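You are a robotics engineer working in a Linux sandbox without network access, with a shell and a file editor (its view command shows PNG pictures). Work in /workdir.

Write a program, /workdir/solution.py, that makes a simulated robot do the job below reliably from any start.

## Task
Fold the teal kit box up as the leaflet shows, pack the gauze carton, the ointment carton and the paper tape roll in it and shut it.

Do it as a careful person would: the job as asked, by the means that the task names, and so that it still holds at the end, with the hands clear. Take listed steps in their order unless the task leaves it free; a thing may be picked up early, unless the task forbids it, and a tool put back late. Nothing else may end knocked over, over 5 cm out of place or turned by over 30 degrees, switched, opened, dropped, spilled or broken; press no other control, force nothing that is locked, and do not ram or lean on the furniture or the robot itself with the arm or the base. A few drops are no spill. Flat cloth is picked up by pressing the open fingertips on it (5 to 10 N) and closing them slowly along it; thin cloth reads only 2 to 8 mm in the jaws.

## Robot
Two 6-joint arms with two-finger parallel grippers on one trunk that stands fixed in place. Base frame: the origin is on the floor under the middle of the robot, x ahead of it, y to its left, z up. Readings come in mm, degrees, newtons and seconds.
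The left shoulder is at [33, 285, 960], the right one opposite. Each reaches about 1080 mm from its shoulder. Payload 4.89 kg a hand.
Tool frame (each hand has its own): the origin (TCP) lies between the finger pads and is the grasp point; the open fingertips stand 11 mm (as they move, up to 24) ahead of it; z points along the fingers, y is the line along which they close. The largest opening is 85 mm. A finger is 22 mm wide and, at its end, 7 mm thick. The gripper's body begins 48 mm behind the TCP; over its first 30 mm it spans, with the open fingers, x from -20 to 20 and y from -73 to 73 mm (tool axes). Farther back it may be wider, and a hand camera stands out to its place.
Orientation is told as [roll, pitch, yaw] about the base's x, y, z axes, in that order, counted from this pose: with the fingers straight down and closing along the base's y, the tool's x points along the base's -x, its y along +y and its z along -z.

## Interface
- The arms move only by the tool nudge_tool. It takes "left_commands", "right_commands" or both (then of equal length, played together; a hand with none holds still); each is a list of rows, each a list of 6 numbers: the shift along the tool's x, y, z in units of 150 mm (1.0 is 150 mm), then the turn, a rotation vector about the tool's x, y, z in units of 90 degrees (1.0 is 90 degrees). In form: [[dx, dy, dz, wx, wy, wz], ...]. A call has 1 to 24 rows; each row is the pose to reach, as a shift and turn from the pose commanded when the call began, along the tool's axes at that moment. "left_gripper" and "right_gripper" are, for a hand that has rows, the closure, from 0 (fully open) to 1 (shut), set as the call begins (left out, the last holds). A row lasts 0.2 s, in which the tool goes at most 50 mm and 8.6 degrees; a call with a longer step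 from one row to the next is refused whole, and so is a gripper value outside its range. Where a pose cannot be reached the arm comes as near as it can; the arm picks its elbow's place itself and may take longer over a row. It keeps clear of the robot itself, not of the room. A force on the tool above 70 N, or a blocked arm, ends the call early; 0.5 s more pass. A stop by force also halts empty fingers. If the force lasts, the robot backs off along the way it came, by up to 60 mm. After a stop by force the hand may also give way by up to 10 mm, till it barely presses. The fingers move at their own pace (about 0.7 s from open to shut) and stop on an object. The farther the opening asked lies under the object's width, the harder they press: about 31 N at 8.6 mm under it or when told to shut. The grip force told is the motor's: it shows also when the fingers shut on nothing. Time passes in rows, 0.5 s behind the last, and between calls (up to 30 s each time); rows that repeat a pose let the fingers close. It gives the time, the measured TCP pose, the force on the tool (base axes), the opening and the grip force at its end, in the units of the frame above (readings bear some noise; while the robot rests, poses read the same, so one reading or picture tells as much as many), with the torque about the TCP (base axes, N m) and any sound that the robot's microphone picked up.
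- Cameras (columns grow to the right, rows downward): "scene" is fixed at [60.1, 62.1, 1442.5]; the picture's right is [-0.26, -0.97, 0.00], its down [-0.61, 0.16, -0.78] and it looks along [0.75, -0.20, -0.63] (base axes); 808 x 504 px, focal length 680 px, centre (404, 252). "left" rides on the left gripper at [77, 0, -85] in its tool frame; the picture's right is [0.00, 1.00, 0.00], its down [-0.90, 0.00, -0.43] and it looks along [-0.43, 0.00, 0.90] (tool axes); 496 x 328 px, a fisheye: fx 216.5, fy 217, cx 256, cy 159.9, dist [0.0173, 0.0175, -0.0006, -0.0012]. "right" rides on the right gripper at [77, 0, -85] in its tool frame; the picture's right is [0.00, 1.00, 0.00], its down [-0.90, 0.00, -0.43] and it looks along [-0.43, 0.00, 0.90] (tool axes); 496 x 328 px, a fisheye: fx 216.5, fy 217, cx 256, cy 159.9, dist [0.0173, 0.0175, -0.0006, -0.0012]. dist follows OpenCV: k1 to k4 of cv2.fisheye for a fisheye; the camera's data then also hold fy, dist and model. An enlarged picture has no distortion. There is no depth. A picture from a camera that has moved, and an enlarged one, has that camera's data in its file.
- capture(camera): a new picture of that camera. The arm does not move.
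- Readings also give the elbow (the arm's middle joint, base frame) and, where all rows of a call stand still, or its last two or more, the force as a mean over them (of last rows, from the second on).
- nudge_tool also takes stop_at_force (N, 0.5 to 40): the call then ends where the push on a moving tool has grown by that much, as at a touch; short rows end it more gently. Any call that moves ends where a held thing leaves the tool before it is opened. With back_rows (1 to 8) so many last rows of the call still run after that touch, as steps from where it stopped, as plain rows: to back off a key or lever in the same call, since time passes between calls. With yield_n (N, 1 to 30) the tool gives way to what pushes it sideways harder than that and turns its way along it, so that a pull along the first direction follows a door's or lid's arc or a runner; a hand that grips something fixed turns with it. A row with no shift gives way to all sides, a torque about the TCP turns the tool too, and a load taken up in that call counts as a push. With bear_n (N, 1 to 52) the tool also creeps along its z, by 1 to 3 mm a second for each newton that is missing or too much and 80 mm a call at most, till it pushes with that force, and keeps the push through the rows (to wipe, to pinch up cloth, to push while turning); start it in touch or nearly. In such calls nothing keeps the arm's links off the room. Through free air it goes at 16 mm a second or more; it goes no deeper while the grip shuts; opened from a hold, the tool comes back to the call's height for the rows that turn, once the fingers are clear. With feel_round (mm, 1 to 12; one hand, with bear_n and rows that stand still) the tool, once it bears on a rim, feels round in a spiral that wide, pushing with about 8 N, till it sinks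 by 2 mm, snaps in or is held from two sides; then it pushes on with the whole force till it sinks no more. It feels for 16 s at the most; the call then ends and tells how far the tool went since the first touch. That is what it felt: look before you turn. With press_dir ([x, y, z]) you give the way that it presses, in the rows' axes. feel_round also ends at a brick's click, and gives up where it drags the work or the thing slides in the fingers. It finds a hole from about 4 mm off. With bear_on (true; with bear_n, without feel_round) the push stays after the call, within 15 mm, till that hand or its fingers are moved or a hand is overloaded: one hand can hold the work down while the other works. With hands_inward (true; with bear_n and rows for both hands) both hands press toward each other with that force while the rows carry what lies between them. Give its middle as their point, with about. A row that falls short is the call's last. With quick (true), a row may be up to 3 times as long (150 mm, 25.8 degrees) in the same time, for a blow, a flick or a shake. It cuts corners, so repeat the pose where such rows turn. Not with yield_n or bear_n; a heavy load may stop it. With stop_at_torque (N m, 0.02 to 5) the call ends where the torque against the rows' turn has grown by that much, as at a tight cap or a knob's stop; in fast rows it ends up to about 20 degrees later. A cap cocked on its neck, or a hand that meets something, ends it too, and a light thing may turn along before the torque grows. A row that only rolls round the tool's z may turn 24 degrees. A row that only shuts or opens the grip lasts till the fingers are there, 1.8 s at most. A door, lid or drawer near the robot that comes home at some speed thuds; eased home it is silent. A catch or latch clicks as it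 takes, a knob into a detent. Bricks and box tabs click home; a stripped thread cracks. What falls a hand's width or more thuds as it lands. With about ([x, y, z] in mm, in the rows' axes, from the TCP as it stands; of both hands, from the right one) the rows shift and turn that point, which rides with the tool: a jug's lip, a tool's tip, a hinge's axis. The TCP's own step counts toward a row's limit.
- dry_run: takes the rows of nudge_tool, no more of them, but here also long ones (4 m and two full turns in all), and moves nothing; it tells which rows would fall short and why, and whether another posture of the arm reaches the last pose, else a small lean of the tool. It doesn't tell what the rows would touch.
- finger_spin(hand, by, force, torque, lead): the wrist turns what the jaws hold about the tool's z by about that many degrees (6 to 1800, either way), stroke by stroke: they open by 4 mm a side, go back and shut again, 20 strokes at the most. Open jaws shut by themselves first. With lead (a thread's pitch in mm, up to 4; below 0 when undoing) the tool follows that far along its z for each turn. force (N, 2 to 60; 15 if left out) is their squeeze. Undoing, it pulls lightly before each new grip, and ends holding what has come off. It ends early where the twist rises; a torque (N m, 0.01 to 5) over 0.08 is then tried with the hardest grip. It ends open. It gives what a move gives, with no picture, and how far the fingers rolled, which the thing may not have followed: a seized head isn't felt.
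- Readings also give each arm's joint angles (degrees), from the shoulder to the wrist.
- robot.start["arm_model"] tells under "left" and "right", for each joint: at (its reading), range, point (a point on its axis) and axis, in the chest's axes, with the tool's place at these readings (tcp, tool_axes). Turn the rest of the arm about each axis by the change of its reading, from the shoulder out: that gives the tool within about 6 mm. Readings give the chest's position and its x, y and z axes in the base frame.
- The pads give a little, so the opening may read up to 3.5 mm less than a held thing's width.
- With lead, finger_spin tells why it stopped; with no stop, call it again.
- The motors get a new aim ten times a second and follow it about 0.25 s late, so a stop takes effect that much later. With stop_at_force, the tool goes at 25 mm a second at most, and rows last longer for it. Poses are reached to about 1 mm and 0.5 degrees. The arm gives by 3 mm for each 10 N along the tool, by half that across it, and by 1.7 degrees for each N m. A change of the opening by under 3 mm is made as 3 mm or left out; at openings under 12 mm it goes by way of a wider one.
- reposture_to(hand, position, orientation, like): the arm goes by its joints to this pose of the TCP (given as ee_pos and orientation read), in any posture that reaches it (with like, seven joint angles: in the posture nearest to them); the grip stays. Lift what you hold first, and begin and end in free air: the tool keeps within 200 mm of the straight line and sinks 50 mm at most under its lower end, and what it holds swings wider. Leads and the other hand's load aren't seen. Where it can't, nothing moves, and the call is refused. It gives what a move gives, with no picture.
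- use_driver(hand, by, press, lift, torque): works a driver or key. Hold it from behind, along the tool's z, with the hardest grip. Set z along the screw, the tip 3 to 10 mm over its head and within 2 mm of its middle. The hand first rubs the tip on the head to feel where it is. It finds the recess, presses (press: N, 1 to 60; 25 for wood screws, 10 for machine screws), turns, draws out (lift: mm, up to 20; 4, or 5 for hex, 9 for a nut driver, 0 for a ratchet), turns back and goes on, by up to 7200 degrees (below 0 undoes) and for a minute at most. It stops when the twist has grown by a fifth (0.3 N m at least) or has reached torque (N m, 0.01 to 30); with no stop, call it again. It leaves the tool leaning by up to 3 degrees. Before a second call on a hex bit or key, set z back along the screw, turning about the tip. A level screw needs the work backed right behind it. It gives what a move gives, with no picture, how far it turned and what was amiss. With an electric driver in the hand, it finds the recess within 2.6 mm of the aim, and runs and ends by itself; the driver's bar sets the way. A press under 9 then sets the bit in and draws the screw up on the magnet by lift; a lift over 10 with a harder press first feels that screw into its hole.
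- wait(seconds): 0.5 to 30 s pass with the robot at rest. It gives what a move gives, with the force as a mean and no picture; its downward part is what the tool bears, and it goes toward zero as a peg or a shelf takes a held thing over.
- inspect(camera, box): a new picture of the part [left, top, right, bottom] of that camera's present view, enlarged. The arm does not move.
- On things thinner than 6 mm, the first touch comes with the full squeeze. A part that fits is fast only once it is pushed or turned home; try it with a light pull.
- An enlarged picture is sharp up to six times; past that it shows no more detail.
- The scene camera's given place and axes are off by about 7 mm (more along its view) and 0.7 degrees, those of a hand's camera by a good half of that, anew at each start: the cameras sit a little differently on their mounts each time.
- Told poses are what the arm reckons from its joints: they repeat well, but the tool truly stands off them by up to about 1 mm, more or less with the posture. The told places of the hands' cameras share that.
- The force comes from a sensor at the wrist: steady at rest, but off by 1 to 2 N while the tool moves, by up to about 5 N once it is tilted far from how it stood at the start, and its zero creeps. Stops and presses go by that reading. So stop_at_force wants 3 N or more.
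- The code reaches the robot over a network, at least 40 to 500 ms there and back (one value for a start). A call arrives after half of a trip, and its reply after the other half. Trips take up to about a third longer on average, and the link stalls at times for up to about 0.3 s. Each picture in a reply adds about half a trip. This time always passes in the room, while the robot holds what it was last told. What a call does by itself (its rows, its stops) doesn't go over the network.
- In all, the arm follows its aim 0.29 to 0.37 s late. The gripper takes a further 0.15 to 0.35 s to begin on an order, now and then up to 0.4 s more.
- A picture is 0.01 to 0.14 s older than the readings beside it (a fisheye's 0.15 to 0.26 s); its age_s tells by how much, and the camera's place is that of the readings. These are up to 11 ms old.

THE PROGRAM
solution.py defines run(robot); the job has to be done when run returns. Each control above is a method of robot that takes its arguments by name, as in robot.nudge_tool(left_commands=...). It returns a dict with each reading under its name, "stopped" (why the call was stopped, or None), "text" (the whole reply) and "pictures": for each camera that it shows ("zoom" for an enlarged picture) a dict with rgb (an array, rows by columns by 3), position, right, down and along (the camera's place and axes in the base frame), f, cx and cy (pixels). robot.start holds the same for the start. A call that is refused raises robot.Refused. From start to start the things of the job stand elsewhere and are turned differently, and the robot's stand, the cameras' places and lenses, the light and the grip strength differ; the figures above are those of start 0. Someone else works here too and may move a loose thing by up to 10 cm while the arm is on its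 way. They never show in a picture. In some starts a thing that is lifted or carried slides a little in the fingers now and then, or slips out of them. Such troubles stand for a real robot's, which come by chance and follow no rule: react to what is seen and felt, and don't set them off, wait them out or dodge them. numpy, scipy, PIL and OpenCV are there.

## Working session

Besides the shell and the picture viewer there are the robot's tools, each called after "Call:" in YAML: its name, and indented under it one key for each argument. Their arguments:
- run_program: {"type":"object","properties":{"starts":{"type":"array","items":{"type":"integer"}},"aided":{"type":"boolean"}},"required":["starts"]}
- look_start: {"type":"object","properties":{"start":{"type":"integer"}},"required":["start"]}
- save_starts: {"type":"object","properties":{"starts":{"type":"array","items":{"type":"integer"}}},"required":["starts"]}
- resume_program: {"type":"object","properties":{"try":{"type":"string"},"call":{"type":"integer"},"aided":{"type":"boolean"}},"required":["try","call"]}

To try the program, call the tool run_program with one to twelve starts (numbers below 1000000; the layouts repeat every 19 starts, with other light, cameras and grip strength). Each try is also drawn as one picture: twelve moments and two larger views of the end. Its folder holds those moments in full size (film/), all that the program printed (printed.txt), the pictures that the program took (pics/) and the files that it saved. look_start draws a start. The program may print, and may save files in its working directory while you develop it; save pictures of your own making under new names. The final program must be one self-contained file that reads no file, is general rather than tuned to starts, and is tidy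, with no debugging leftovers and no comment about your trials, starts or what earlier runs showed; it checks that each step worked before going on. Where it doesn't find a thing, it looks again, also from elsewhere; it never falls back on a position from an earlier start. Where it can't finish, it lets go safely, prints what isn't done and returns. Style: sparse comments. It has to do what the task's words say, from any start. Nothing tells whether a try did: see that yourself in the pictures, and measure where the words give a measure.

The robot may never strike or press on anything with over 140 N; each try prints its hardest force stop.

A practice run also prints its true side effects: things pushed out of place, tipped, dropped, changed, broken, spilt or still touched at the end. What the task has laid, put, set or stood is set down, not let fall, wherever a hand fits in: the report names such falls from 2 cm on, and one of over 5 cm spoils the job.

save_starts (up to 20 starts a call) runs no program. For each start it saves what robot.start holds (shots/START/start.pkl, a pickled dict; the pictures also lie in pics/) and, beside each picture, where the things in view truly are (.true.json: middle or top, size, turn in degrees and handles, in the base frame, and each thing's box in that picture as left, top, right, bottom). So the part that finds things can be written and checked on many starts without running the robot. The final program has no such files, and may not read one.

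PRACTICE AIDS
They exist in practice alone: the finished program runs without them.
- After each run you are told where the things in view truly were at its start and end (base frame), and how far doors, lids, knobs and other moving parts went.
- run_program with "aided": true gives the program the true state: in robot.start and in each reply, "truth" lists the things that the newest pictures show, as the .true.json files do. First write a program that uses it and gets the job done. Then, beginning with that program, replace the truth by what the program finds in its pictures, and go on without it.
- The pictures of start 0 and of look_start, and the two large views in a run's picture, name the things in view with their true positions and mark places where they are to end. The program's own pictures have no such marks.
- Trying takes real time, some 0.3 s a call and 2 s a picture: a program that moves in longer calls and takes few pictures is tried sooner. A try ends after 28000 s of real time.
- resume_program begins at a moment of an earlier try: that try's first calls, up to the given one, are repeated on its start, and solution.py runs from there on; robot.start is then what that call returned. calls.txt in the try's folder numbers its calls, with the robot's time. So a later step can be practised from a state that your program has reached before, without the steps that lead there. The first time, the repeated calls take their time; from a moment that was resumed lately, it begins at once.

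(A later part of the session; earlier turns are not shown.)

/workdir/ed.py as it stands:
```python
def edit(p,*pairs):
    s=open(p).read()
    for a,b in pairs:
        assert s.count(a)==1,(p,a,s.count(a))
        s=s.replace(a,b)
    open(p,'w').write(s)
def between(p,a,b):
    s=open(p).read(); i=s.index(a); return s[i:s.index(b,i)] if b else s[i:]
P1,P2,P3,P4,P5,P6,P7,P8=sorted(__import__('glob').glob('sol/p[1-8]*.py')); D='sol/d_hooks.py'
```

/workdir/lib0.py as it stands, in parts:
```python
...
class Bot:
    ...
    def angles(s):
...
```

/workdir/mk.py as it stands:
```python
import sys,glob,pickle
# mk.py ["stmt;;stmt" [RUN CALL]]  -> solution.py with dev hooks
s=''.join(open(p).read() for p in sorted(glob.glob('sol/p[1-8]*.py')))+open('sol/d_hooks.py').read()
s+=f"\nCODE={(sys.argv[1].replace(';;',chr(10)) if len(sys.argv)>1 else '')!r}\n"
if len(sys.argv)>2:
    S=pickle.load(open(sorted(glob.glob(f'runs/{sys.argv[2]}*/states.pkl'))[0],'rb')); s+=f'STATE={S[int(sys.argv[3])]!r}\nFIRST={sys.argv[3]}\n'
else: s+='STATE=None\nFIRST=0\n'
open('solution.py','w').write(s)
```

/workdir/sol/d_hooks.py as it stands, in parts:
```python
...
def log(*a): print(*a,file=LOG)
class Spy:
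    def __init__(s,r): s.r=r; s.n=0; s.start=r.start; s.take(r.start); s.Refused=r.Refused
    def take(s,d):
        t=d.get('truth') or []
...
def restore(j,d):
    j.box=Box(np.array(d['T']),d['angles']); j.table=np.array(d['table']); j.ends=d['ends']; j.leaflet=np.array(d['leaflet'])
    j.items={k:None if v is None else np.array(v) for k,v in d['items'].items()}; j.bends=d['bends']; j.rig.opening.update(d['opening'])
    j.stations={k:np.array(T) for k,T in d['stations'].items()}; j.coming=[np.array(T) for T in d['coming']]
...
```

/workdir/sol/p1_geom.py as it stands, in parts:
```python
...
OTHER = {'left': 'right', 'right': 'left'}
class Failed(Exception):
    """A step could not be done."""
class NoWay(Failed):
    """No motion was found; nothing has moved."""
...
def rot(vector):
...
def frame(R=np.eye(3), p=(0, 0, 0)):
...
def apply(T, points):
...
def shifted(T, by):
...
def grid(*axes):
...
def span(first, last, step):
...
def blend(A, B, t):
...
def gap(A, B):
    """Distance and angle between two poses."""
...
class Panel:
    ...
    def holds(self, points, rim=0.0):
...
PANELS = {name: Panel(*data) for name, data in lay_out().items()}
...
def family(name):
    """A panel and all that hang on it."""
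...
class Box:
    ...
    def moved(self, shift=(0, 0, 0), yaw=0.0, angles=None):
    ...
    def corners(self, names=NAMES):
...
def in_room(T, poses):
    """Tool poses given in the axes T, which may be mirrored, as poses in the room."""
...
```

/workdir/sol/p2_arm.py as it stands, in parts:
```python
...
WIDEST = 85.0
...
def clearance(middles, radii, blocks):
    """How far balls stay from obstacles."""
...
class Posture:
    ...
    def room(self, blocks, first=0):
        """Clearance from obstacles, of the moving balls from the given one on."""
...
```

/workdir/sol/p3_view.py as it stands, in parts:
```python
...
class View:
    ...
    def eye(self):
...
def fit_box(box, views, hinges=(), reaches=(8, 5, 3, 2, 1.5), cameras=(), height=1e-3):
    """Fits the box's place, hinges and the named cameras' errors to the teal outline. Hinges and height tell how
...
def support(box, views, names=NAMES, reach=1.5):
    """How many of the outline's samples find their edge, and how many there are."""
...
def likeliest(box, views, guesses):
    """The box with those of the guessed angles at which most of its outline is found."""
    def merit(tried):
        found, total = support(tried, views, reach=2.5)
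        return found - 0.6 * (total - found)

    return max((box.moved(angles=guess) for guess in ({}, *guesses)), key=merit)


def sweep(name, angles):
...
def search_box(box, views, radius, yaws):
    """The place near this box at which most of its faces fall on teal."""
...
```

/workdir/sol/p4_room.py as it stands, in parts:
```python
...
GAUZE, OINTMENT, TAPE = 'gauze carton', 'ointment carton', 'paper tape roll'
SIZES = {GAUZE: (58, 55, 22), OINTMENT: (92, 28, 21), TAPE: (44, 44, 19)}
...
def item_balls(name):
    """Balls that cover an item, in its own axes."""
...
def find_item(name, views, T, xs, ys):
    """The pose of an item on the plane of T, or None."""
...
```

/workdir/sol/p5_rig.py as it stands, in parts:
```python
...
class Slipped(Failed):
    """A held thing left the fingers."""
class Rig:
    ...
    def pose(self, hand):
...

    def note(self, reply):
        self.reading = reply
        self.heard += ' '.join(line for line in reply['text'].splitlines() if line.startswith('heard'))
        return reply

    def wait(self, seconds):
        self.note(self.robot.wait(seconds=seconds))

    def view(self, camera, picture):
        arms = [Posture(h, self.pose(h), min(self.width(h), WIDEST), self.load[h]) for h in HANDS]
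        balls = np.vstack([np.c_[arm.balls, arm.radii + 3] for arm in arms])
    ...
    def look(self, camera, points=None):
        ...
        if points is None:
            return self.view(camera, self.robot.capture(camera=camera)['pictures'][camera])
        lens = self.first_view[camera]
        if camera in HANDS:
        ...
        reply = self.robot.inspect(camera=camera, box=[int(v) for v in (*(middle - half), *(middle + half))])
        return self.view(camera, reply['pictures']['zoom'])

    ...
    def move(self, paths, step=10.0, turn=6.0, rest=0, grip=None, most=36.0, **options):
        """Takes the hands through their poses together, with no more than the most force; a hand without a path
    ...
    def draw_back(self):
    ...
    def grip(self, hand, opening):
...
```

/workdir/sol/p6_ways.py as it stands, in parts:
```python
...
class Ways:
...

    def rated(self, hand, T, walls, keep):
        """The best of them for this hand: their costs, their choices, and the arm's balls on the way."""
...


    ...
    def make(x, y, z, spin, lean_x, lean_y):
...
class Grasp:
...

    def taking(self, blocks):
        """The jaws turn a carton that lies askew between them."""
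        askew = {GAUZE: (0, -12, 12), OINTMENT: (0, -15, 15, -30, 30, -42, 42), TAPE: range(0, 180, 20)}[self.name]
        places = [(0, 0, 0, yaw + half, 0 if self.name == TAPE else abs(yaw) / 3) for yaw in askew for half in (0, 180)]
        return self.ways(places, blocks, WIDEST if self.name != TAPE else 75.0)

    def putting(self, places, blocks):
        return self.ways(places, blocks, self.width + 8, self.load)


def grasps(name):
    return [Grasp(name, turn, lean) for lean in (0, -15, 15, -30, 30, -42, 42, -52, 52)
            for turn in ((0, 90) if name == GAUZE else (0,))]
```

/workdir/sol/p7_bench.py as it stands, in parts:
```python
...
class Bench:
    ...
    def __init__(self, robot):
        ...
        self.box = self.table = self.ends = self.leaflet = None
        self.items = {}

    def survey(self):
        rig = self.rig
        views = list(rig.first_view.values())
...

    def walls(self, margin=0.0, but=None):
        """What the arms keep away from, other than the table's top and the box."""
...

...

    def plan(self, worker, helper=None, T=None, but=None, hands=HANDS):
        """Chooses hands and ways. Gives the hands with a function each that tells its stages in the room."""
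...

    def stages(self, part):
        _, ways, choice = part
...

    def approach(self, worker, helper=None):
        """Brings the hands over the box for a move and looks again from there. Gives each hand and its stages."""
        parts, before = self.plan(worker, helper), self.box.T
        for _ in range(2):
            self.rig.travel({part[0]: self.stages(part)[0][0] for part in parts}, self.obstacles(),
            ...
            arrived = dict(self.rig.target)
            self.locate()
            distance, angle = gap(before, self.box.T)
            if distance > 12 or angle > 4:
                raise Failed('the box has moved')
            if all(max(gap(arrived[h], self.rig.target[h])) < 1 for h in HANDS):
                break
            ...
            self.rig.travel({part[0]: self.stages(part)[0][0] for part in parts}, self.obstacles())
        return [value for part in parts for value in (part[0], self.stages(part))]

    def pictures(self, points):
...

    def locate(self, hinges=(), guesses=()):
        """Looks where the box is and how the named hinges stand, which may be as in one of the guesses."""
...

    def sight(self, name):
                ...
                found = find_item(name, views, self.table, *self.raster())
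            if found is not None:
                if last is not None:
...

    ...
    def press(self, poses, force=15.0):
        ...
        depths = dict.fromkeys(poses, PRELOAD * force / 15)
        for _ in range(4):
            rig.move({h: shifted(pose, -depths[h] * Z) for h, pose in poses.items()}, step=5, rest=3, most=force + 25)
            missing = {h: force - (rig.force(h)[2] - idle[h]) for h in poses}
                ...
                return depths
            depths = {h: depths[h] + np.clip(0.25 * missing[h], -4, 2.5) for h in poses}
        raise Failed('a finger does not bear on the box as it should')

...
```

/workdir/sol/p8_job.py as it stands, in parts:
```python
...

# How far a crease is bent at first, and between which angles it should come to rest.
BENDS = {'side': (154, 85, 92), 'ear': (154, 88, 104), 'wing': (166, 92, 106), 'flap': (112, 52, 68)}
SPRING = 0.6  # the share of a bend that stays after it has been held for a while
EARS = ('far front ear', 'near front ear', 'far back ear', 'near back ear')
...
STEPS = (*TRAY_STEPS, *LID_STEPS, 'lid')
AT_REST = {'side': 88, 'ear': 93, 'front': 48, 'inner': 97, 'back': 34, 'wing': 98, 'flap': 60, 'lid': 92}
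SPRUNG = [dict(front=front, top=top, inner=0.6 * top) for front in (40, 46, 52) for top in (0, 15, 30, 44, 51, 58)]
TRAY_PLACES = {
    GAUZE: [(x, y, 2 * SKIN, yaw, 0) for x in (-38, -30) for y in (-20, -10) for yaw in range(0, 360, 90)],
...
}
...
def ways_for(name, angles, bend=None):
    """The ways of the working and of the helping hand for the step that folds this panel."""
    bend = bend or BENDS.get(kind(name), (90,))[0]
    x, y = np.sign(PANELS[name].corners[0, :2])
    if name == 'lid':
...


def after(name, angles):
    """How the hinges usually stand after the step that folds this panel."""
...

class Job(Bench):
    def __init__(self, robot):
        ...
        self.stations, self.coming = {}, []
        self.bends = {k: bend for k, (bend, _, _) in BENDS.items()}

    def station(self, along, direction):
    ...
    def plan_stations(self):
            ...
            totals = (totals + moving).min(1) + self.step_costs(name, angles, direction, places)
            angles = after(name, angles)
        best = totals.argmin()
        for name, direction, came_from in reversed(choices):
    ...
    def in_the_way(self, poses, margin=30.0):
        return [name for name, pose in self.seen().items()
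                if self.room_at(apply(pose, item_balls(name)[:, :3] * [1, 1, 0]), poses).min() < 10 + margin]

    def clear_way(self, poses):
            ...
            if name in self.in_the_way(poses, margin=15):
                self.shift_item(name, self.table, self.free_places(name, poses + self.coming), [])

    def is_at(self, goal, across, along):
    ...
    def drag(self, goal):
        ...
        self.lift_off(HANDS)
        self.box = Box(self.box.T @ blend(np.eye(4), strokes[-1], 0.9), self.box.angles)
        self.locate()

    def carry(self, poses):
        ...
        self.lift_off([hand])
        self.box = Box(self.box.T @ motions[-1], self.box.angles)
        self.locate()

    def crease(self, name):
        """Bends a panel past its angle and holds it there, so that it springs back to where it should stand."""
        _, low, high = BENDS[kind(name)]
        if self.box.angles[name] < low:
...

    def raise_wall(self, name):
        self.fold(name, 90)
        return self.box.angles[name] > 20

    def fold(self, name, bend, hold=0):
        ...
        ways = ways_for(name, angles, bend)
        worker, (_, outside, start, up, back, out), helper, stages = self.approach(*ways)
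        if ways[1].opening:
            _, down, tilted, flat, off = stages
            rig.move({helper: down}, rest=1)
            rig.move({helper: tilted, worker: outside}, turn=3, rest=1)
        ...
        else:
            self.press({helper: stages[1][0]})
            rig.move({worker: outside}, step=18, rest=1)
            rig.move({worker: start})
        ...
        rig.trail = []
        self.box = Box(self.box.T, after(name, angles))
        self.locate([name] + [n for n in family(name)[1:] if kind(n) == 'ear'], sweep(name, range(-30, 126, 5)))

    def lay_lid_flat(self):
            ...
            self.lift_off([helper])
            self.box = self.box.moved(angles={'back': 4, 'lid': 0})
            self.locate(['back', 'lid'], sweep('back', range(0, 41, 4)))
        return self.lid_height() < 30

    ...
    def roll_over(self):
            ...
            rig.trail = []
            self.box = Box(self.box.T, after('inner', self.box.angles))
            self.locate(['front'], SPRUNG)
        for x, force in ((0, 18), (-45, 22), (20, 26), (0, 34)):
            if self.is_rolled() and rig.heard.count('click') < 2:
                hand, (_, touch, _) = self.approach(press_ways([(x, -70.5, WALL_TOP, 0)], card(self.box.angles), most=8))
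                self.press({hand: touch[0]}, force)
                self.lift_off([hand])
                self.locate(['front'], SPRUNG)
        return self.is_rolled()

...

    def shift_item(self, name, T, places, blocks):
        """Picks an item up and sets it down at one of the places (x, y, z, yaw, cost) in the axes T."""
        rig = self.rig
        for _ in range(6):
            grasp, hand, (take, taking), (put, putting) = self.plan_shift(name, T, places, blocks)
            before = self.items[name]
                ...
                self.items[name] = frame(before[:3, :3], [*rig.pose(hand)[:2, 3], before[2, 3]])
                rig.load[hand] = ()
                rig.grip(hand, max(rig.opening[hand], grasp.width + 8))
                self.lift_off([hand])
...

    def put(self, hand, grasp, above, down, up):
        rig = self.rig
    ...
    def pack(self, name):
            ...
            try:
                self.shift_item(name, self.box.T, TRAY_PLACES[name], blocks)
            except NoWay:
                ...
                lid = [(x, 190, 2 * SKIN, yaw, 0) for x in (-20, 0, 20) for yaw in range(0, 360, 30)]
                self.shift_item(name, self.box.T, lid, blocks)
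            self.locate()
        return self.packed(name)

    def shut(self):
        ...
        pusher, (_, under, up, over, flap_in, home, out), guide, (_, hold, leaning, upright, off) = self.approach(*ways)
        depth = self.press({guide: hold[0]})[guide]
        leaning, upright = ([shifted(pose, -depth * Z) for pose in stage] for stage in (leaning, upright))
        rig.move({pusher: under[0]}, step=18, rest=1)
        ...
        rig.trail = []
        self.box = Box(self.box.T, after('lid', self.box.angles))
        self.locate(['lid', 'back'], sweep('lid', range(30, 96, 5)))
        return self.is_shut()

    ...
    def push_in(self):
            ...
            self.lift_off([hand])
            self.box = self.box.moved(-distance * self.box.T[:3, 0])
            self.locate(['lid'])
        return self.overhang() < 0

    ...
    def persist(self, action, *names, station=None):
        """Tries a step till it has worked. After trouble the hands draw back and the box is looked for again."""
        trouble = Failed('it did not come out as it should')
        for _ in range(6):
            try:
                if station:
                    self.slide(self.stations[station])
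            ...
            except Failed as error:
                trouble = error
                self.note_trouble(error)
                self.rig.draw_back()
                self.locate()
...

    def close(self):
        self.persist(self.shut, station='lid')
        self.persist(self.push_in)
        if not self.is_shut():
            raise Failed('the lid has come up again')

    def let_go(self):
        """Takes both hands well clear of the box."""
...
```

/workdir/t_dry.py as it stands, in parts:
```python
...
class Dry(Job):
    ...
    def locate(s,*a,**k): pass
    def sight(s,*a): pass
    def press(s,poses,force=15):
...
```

```bash
cd /workdir && cp -r sol sol_bak046 && python - <<'E'
from ed import *
edit(P3,("""    \"\"\"The box with those of the guessed angles at which most of its outline is found.\"\"\"
    def merit(tried):
        found, total = support(tried, views, reach=2.5)
        return found - 0.6 * (total - found)

    return max((box.moved(angles=guess) for guess in ({}, *guesses)), key=merit)
""","""    \"\"\"The box as it is, or with guessed angles at which clearly more of its outline is found.\"\"\"
    def merit(tried):
        found, total = support(tried, views, reach=2.5)
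        return found - 0.6 * (total - found) + 6 * (tried is box)

    return max((box, *(box.moved(angles=guess) for guess in guesses)), key=merit) if guesses else box
"""))
edit(P5,("""            return self.view(camera, self.robot.capture(camera=camera)['pictures'][camera])
""","""            return self.view(camera, self.listen(self.robot.capture(camera=camera))['pictures'][camera])
"""),("""        return self.view(camera, reply['pictures']['zoom'])""","""        return self.view(camera, self.listen(reply)['pictures']['zoom'])"""),
("""    def note(self, reply):
        self.reading = reply
        self.heard +=""","""    def listen(self, reply):
        self.heard +="""),
("""        return reply

    def wait(""","""        return reply

    def note(self, reply):
        self.reading = reply
        return self.listen(reply)

    def wait("""))
edit(P7,("""        self.items = {}
""","""        self.items = {}
        self.doubts = (), ()  # hinges that a move may have changed, and guesses at how they stand
        self.chosen, self.shunned = [], []
"""),
("""    def walls(self, margin=0.0, but=None):""","""    def lying_on(self, *panels):
        inverse = np.linalg.inv(self.box.T)
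        return [name for name, pose in self.seen().items() if any(PANELS[p].holds((inverse @ pose)[:3, 3]) for p in panels)]

    def update(self, T, angles=None):
        \"\"\"Notes the box's new pose and angles; what lies on it goes along.\"\"\"
        for name in self.lying_on('base', 'back', 'lid'):
            self.items[name] = T @ np.linalg.inv(self.box.T) @ self.items[name]
        self.box = Box(T, self.box.angles | (angles or {}))

    def walls(self, margin=0.0, but=None):"""),
(between(P7,"    def plan(self","    def stages("),"""    def plan(self, worker, helper=None):
        \"\"\"Chooses hands and ways, if possible others than have led to trouble. Gives each hand's ways and choice.\"\"\"
        for ways in filter(None, (worker, helper)):
            ways.shun(self.shunned)
        _, hand, *choices = choose(self.box.T, self.walls(), worker, helper)
        if hand is None:
            raise NoWay('the arms cannot reach that')
        return [(h, ways, choice) for h, ways, choice in zip((hand, OTHER[hand]), (worker, helper), choices) if ways]

"""),
("""        parts, before = self.plan(worker, helper), self.box.T
""","""        parts = self.plan(worker, helper)
"""),
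("""            self.locate()
            distance, angle = gap(before, self.box.T)
            if distance > 12 or angle > 4:
                raise Failed('the box has moved')
            if all(""","""            self.confirm()
            if all("""),
("""        return [value for part in parts for value in (part[0], self.stages(part))]
""","""        self.chosen = [choice for _, _, choice in parts]
        return [value for part in parts for value in (part[0], self.stages(part))]

    def confirm(self):
        before = self.box.T
        self.locate()
        distance, angle = gap(before, self.box.T)
        if distance > 12 or angle > 4:
            raise Failed('the box has moved')
"""),
(between(P7,"    def locate(self","    def sight("),"""    def locate(self):
        \"\"\"Looks where the box is and how the hinges in doubt stand.\"\"\"
        hinges, guesses = self.doubts
        for attempt in range(3):
            views = self.better_pictures(apply(self.box.T, 40 * Y)) if attempt else self.pictures(self.box.corners())
            box = fit_box(self.box, views, reaches=(10, 6, 3))[0]
            if attempt:
                found = search_box(self.box, views, 130, range(-42, 43, 6))
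                found = fit_box(found, views, reaches=(20, 12, 8, 5, 3))[0]
                box = max(box, found, key=lambda tried: support(tried, views)[0])
            box = likeliest(box, views, guesses)
            bent = {name: 2 for name, angle in box.angles.items() if abs(angle) > 3}
            fitted, spread = fit_box(box, views, bent | dict.fromkeys(hinges, 5), reaches=(5, 3, 2, 1.5))
            found, total = support(fitted, views)
            self.report(Box(fitted.T, box.angles | {name: fitted.angles[name] for name in hinges}), spread[:3], hinges, found, total, attempt)
            if found > max(40, (0.55 if attempt else 0.7) * total) and spread[:3].max() < 0.8:
                self.update(fitted.T, box.angles | {name: fitted.angles[name] for name in hinges})
                self.doubts = (), ()
                return
        raise Failed('the box was not found again')

"""),
("""        for _ in range(4):
            rig.move({h: shifted(pose, -depths[h] * Z)""","""        for _ in range(6):
            rig.move({h: shifted(pose, -depths[h] * Z)"""),
("np.clip(0.25 * missing[h], -4, 2.5)","np.clip(0.35 * missing[h], -3, 3.5)"))
edit(P6,("""    def rated(self, hand""","""    def shun(self, choices):
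        self.costs = self.costs + [4 * choices.count(choice) for choice in self.choices]

    def rated(self, hand"""),
(between(P6,"    def taking(self","    def putting("),"""    def taking(self, blocks):
        \"\"\"The jaws turn a carton that lies askew between them, which takes room.\"\"\"
        def cost(yaw):
            balls = item_balls(self.name)
            cramped = clearance(apply(frame(rot(yaw * Z)), balls[:, :3]), balls[:, 3], blocks) < 3
            return 0 if self.name == TAPE or yaw == 0 else abs(yaw) / 3 * (1 + 2 * cramped)

        askew = {GAUZE: (0, -12, 12), OINTMENT: (0, -15, 15, -30, 30, -42, 42), TAPE: range(0, 180, 20)}[self.name]
        places = [(0, 0, 0, yaw + half, cost(yaw)) for yaw in askew for half in (0, 180)]
        return self.ways(places, blocks, WIDEST if self.name != TAPE else 75.0)

"""))
edit(P8,(between(P8,"# How far a crease","SPRING = "),"""# How far a crease is bent at first, and the least angle at which it should come to rest.
BENDS = {'far side': 160, 'near side': 157, 'far wing': 172, 'near wing': 169, 'flap': 112, 'front': 90, 'back': 90}
EAR_BEND = 156
ENOUGH = {'side': 85, 'ear': 87, 'wing': 89, 'flap': 50}
"""),
("AT_REST = {'side': 88,","AT_REST = {'side': 90,"),("'front': 48, 'inner': 97","'front': 45, 'inner': 97"),
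("    bend = bend or BENDS.get(kind(name), (90,))[0]\n","    bend = bend or BENDS.get(name, EAR_BEND)\n"),
(between(P8,"def after(name","class Job"),"""def after(name, angle=None):
    \"\"\"How the hinges that a step moves stand after it, when its panel comes to rest at this or the usual angle.\"\"\"
    angle = AT_REST[kind(name)] if angle is None else angle
    pushed_back = min(0, 3.3 * (83 - angle))
    more = {'side': dict.fromkeys(family(name)[1:], pushed_back),
            'inner': dict.fromkeys(('front', 'near side', 'far side', *EARS[:2]), 90) | {'top': 83},
            'lid': {'back': 88, 'flap': 87}}
    return {name: angle} | more.get(kind(name), {})


"""),
("        self.bends = {k: bend for k, (bend, _, _) in BENDS.items()}\n","        self.bends = BENDS | dict.fromkeys(EARS, EAR_BEND)\n"),
("            angles = after(name, angles)\n","            angles = angles | after(name) | (LID_FLAT if name in LID_STEPS else {})\n"),
("SPRUNG = ","LID_FLAT = {'back': 4, 'lid': 0}\nSPRUNG = "),
("""        return [name for name, pose in self.seen().items()
                if self.room_at(""","""        inside = self.lying_on('base') if self.is_rolled() else ()
        return [name for name, pose in self.seen().items() if name not in inside
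                and self.room_at("""),
("""                self.shift_item(name, self.table, self.free_places(name, poses + self.coming), [])
""","""                self.shift_item(name, self.free_places(name, poses + self.coming))
"""),
("""        self.box = Box(self.box.T @ blend(np.eye(4), strokes[-1], 0.9), self.box.angles)
""","""        self.update(self.box.T @ blend(np.eye(4), strokes[-1], 0.9))
"""),
("""        self.box = Box(self.box.T @ motions[-1], self.box.angles)
""","""        self.update(self.box.T @ motions[-1])
"""),
(between(P8,"        _, low, high = BENDS","    def raise_wall"),"""        if self.box.angles[name] < ENOUGH[kind(name)]:
            self.fold(name, self.bends[name], hold=10)
            missing = AT_REST[kind(name)] - self.box.angles[name]
            if 0 < missing < 20:
                self.bends[name] = min(self.bends[name] + min(missing / SPRING, 8), 174)
        return self.box.angles[name] >= ENOUGH[kind(name)]

"""),
("        self.fold(name, 90)\n","        self.fold(name, self.bends[name])\n"),
("""        worker, (_, outside, start, up, back, out), helper, stages = self.approach(*ways)
""","""        worker, (_, outside, start, up, back, out), helper, stages = self.approach(*ways)
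        hinges = [*after(name), 'back'] if name in LID_STEPS else list(after(name))
        self.doubts = hinges, [after(name, a) for a in np.arange(angles[name], AT_REST[kind(name)] + 12, 4)]
"""),
("""        self.box = Box(self.box.T, after(name, angles))
        self.locate([name] + [n for n in family(name)[1:] if kind(n) == 'ear'], sweep(name, range(-30, 126, 5)))
""","""        self.update(self.box.T, after(name))
        self.locate()
"""),
("""            self.press({helper: stages[1][0]})
            self.rig.move({worker: [*down""","""            self.doubts = ['back', 'lid'], sweep('back', range(0, 41, 4))
            self.press({helper: stages[1][0]})
            self.rig.move({worker: [*down"""),
("""            self.box = self.box.moved(angles={'back': 4, 'lid': 0})
            self.locate(['back', 'lid'], sweep('back', range(0, 41, 4)))
""","""            self.update(self.box.T, LID_FLAT)
            self.locate()
"""),
("""            self.press({helper: stages[1][0]})
            rig.move({worker: over[0]}""","""            self.doubts = ['front'], [*SPRUNG, after('inner')]
            self.press({helper: stages[1][0]})
            rig.move({worker: over[0]}"""),
("""            self.box = Box(self.box.T, after('inner', self.box.angles))
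            self.locate(['front'], SPRUNG)
""","""            self.update(self.box.T, after('inner'))
            self.locate()
"""),
("""                self.press({hand: touch[0]}, force)
                self.lift_off([hand])
                self.locate(['front'], SPRUNG)
""","""                self.doubts = (), SPRUNG
                self.press({hand: touch[0]}, force)
                self.lift_off([hand])
                self.locate()
"""),
(between(P8,"    def shift_item(self","    def take("),"""    def shift_item(self, name, places, blocks=()):
        \"\"\"Picks an item up and sets it down at one of the places (x, y, z, yaw, cost). These are in the table's axes,
        or in the box's where there are blocks to keep clear of.\"\"\"
        rig = self.rig

        def axes():
            return self.box.T if blocks else self.table

        for _ in range(6):
            grasp, hand, (take, taking), (put, putting) = self.plan_shift(name, axes(), places, blocks)
            before = self.items[name]
            rig.travel({hand: in_room(before, take.make(*taking)[0][0])}, self.obstacles(), {hand: take.opening})
            arrived = rig.target[hand]
            self.sight(name)
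            if max(gap(before, self.items[name])) > 12 or max(gap(arrived, rig.target[hand])) > 1:
                continue
            before, (above, down, up) = self.items[name], put.make(*putting)
            try:
                self.take(hand, grasp, *(in_room(before, stage) for stage in take.make(*taking)[1:]))
                self.items[name] = None
                rig.travel({hand: in_room(axes(), above[0])}, self.obstacles(), step=25)
                if blocks:
                    self.confirm()
                    rig.travel({hand: in_room(axes(), above[0])}, self.obstacles(), step=25)
                self.put(hand, grasp, in_room(axes(), down), in_room(axes(), up))
            except Slipped:
                self.items[name] = frame(before[:3, :3], [*rig.pose(hand)[:2, 3], before[2, 3]])
                rig.load[hand] = ()
                rig.grip(hand, max(rig.opening[hand], grasp.width + 8))
                self.lift_off([hand])
                self.locate()
                self.sight(name)
                continue
            except Failed:
                self.items[name] = before
                raise
            self.items[name] = in_room(axes(), frame(rot(putting[3] * Z), putting[:3]))
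            self.locate()
            return self.sight(name)
        raise Failed(f'the {name} could not be moved')

"""),
(between(P8,"    def put(self","        rig.load[hand] = ()\n        rig.grip(hand, grasp.width + 8)"),"""    def put(self, hand, grasp, down, up):
        rig = self.rig
        if not rig.holds(hand):
            raise Slipped('the fingers are empty')
        if not rig.move({hand: down[1]}, step=5, stop_at_force=6):
            rig.move({hand: shifted(down[2], -1.5 * Z)}, step=2.5, stop_at_force=4)
        if rig.pose(hand)[2, 3] > down[2][2, 3] + 14:
            raise Failed(f'the {grasp.name} met something on its way down')
"""),
("self.shift_item(name, self.box.T, TRAY_PLACES[name], blocks)","self.shift_item(name, TRAY_PLACES[name], blocks)"),
("""                self.shift_item(name, self.box.T, lid, blocks)
            self.locate()
""","""                self.shift_item(name, lid, blocks)
"""),
("""        depth = self.press({guide: hold[0]})[guide]
""","""        self.doubts = ['lid', 'back'], AJAR
        depth = self.press({guide: hold[0]})[guide]
"""),
("""        self.box = Box(self.box.T, after('lid', self.box.angles))
        self.locate(['lid', 'back'], sweep('lid', range(30, 96, 5)))
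""","""        self.update(self.box.T, after('lid'))
        self.locate()
"""),
("TRAY_PLACES = {","AJAR = [dict(back=back, lid=lid, flap=60) for back in range(4, 90, 7) for lid in range(0, 90, 7) if lid < back + 25]\nTRAY_PLACES = {"),
("""            self.box = self.box.moved(-distance * self.box.T[:3, 0])
            self.locate(['lid'])
""","""            self.update(self.box.T @ frame(p=-distance * X))
            self.doubts = ['lid'], sweep('lid', range(50, 86, 7))
            self.locate()
"""),
("""        trouble = Failed('it did not come out as it should')
        for _ in range(6):
            try:
""","""        trouble, self.shunned = Failed('it did not come out as it should'), []
        for _ in range(6):
            try:
                self.chosen = []
"""),
("""                trouble = error
""","""                trouble = error
                self.shunned += self.chosen
"""),
("""    def close(self):
""","""    def close(self):
        for name in SIZES:
            self.sight(name)
            self.put_in(name)
        if not all(map(self.packed, SIZES)):
            raise Failed('not all items lie in the tray')
"""))
edit(D,("j.bends=d['bends']; ","j.bends.update({k:v for k,v in d['bends'].items() if k in j.bends}); "))
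E
grep -n "sweep\|after(" sol/p*.py | cut -c1-140; sed -n 1,60p sol/p2_arm.py | grep -n "def clearance" ; grep -n -A14 "def clearance" sol/p2_arm.py; cat t_dry.py
```

```text
sol/p3_view.py:224:def sweep(name, angles):
sol/p6_ways.py:200:    """An upright finger sweeps an ear round into the tray. That tilts the side outward, so on its way out
sol/p8_job.py:51:def after(name, angle=None):
sol/p8_job.py:100:            angles = angles | after(name) | (LID_FLAT if name in LID_STEPS else {})
sol/p8_job.py:215:        hinges = [*after(name), 'back'] if name in LID_STEPS else list(after(name))
sol/p8_job.py:216:        self.doubts = hinges, [after(name, a) for a in np.arange(angles[name], AT_REST[kind(name)] + 12, 4)]
sol/p8_job.py:235:        self.update(self.box.T, after(name))
sol/p8_job.py:243:            self.doubts = ['back', 'lid'], sweep('back', range(0, 41, 4))
sol/p8_job.py:261:            self.doubts = ['front'], [*SPRUNG, after('inner')]
sol/p8_job.py:271:            self.update(self.box.T, after('inner'))
sol/p8_job.py:420:        self.update(self.box.T, after('lid'))
sol/p8_job.py:437:            self.doubts = ['lid'], sweep('lid', range(50, 86, 7))
86:def clearance(middles, radii, blocks):
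87-    """How far balls stay from obstacles."""
88-    least = np.full(middles.shape[:-2], 500.0)
89-    for T, half in blocks:
90-        out = np.abs((middles - T[:3, 3]) @ T[:3, :3]) - half
91-        beyond = np.maximum(out, 0)
92-        least = np.minimum(least, (np.sqrt(dot(beyond, beyond)) + np.minimum(out.max(-1), 0) - radii).min(-1))
93-    return least
94-
95-
96-def ball_gaps(a, ra, b, rb):
97-    square = dot(a, a)[..., :, None] + dot(b, b)[..., None, :] - 2 * a @ np.swapaxes(b, -1, -2)
98-    return (np.sqrt(np.maximum(square, 0)) - ra[:, None] - rb).min((-1, -2))
99-
100-
exec(open('t_st.py').read().rsplit("if __name__",1)[0])
import traceback
class Ghost:
    Refused=KeyError
    def __init__(s,n): s.start=pickle.load(open(f'shots/{n}/start.pkl','rb')); s.d={k:v for k,v in s.start.items() if k!='pictures'}; s.job=None; s.n=0; s.rows=0; s.reset()
    def reset(s): s.least={}
    def wait(s,seconds): return s.d
    def nudge_tool(s,**k):
        s.n+=1; d=dict(s.d); d['stopped']=None; d['text']=''; arms={}; j=s.job
        for h in HANDS:
            P=j.rig.pose(h); rows=np.array(k[h+'_commands']); Q=np.array([P@frame(rot(r[3:]*90),r[:3]*150) for r in rows]); s.rows+=len(rows)/2
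            if h+'_gripper' in k: d[h+'_grip_width']=85*(1-k[h+'_gripper'])
            d[h+'_ee_pos']=Q[-1][:3,3]; d[h+'_orientation']=Rotation.from_matrix(Q[-1][:3,:3]@DOWN).as_euler('xyz',degrees=True)
            a=arms[h]=Posture(h,Q,d[h+'_grip_width'],j.rig.load[h]); W=j.walls(); q=joints(h,Q)
            for n,v in (('leaf',a.room(W[3:4])),('wall',a.room(W[:3])),('own',a.own_room()),('q',np.minimum(q-JOINT_LOW,JOINT_HIGH-q))): s.least[n]=min(s.least.get(n,999),v.min())
        s.least['arms']=min(s.least.get('arms',999),ball_gaps(arms['left'].balls,arms['left'].radii,arms['right'].balls,arms['right'].radii).min())
        s.d=d; return d
class Dry(Job):
    def __init__(s,n):
        g=Ghost(n); super().__init__(g); g.job=s; j=job(n); s.table,s.ends,s.leaflet,s.items,s.box=j.table,j.ends,j.leaflet,j.items,j.box
        s.rig.look=lambda *a:None; s.rig.holds=lambda h:True; s.log=[]
    def survey(s):
        for h in HANDS: s.rig.grip(h,0)
        k=0
        for h in HANDS: s.park([OTHER[h]]); k+=len(s.look_round(h,apply(s.box.T,55*Y),(400,400,400,260)))
        s.park(HANDS); s.log.append(f'views{k}')
    def locate(s,*a,**k): pass
    def sight(s,*a): pass
    def press(s,poses,force=15):
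        s.rig.move({h:shifted(p,-5*Z) for h,p in poses.items()}); s.rig.heard+='click'*(force==18)*2; return dict.fromkeys(poses,5.)
    def note_trouble(s,e): s.log.append('TROUBLE '+str(e)[:40]+' '+'/'.join(f.name for f in traceback.extract_tb(e.__traceback__)[-3:]))
    def plan(s,*a,**k):
        P=Job.plan(s,*a,**k); s.log.append(P[0][0][0]) if V else 0; return P
    def shift_item(s,n,T,*a):
        Job.shift_item(s,n,T,*a); s.log.append('moved '+n[0]) if T is s.table else 0
V=os.environ.get('V')
if __name__=='__main__':
  for n in map(int,sys.argv[1:]):
    j=Dry(n); g=j.rig.robot; t0=time.process_time(); out=[]
    steps=[('prep',j.prepare)]+[(short(m),j.fold_panel,m) for m in STEPS[:-1]]+[(m[0].upper(),j.put_in,m) for m in SIZES]+[('close',j.close),('go',j.let_go)]
    for name,f,*a in steps:
        g.reset(); j.log=[]
        try:
            f(*a)
            if os.environ.get('BP') and name!='go': j.log.append(f'bp{len(j.better_pictures(apply(j.box.T,40*Y)))}')
        except Failed as e: out.append(f'{name} FAILED {e} {j.log[:2]}'); break
        low={k:round(v) for k,v in g.least.items() if v<{'leaf':6,'wall':10,'own':5,'q':0,'arms':8}[k]}
        if low or j.log: out.append(f"{name}:{' '.join(j.log)}{low or ''}")
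    print(n,f'calls {g.n} rows {g.rows:.0f} cpu {time.process_time()-t0:.0f}',[round(j.along(T)) for T in list(j.stations.values())[::-1]][::2],'; '.join(out),flush=True)
```

```bash
cd /workdir && python - <<'E'
from ed import *
edit(P8,(between(P8,"        trouble, self.shunned = ","    def note_trouble"),"""        trouble, self.shunned = None, []
        for _ in range(6):
            try:
                self.chosen = []
                if trouble:
                    self.rig.draw_back()
                    self.locate()
                trouble = None
                if station:
                    self.slide(self.stations[station])
                if action(*names):
                    return
            except Failed as error:
                trouble = error
                self.shunned += self.chosen
                self.note_trouble(error)
        raise trouble or Failed('it did not come out as it should')

"""))
edit(P7,(between(P7,"        for attempt in range(3):\n            if attempt == 0 and last","            if found is not None:"),"""        for attempt in range(2 if last is None else 0, 4):
            if attempt < 2:
                around = last[:3, 3] + grid(*[span(-130, 130, 65)] * 2, [0])
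                views = self.better_pictures(last[:3, 3]) if attempt else self.pictures(around)
                found = find_item(name, views, frame(p=last[:3, 3]), *[np.arange(-170, 170, 3.0)] * 2)
            else:
                views = self.better_pictures(apply(self.table, (-200, self.ends[attempt % 2] * 0.6, 0)))
                found = find_item(name, views, self.table, *self.raster())
"""))
edit('t_dry.py',("""    def shift_item(s,n,T,*a):
        Job.shift_item(s,n,T,*a); s.log.append('moved '+n[0]) if T is s.table else 0""","""    def shift_item(s,n,P,*a):
        Job.shift_item(s,n,P,*a); s.log.append('moved '+n[0]) if not a else 0"""))
E
export OMP_NUM_THREADS=1; (python t_dry.py 3 5 & python t_dry.py 18 7; wait) 2>&1 | cut -c1-400
```

```text
3 calls 286 rows 3300 cpu 55 [-99, -99, -99, -99, -99, -275, -77] prep:views8; back:{'arms': 7}
18 calls 295 rows 3369 cpu 73 [-136, -136, -136, -136, -136, -114, -114] prep:views8 moved p; fw:{'wall': 3}
5 calls 276 rows 3079 cpu 65 [21, 21, 21, 21, 21, -89, -89] prep:views8 moved g
7 calls 288 rows 3220 cpu 60 [42, 42, 42, 42, 42, -134, -134] prep:views8 moved o moved p
```

```bash
cd /workdir && python mk.py && python -c "import ast;ast.parse(open('solution.py').read())" && cat lg.py
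```

```text
import sys,re,glob
# lg.py RUN [full]: the noteworthy lines of the dev logs
for f in sorted(glob.glob(f'runs/{sys.argv[1]}*/log.txt')):
    L=open(f).read().splitlines(); print('==',f.split('/')[1]); step=''; out=[]
    for l in L:
        if l.startswith('#'): step=l; out.append(re.sub(r'^#(\d+) (fold )?','',l).replace('far ','f').replace('near ','n').replace('front ear','fe').replace('back ear','be').replace('shift_item ','').replace(' carton','').replace('paper ','')); continue
        if l.startswith('stations'): out.append(','.join(dict.fromkeys(re.findall(r':(-?\d+)',l)))+l[l.index(' d '):]); continue
        m=re.match(r' (\d+) see(\d?) \S+ (?:err \[\s*(\S+)\s+(\S+)\s*\] (\S+) )?\s*(\S+)/\S+ sd\S+(.*)',l)
        if m:
            bad=m[3] and (max(abs(float(m[3])),abs(float(m[4])))>2.5 or abs(float(m[5]))>1.3)
            if m[2] or bad or float(m[6])<.7: out.append('\n    '+l.strip()[:150]+'\n   ')
            elif m[7] and '=' in m[7]: out.append(m[7].strip().split()[0].split('=')[1] if len(m[7].split())<4 else '['+m[7].strip()+']')
        elif 'TROUBLE' in l or ('STOP' in l and 'left the tool' not in l) or 'thud' in l or 'Error' in l or 'force' in l: out.append('\n    '+l.strip()[:150]+'\n   ')
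        elif 'click' in l: out.append('click')
    s=re.sub(r'\n   +\n','\n',' '.join(out)); print(s[:int(sys.argv[2]) if len(sys.argv)>2 else 2200])
```

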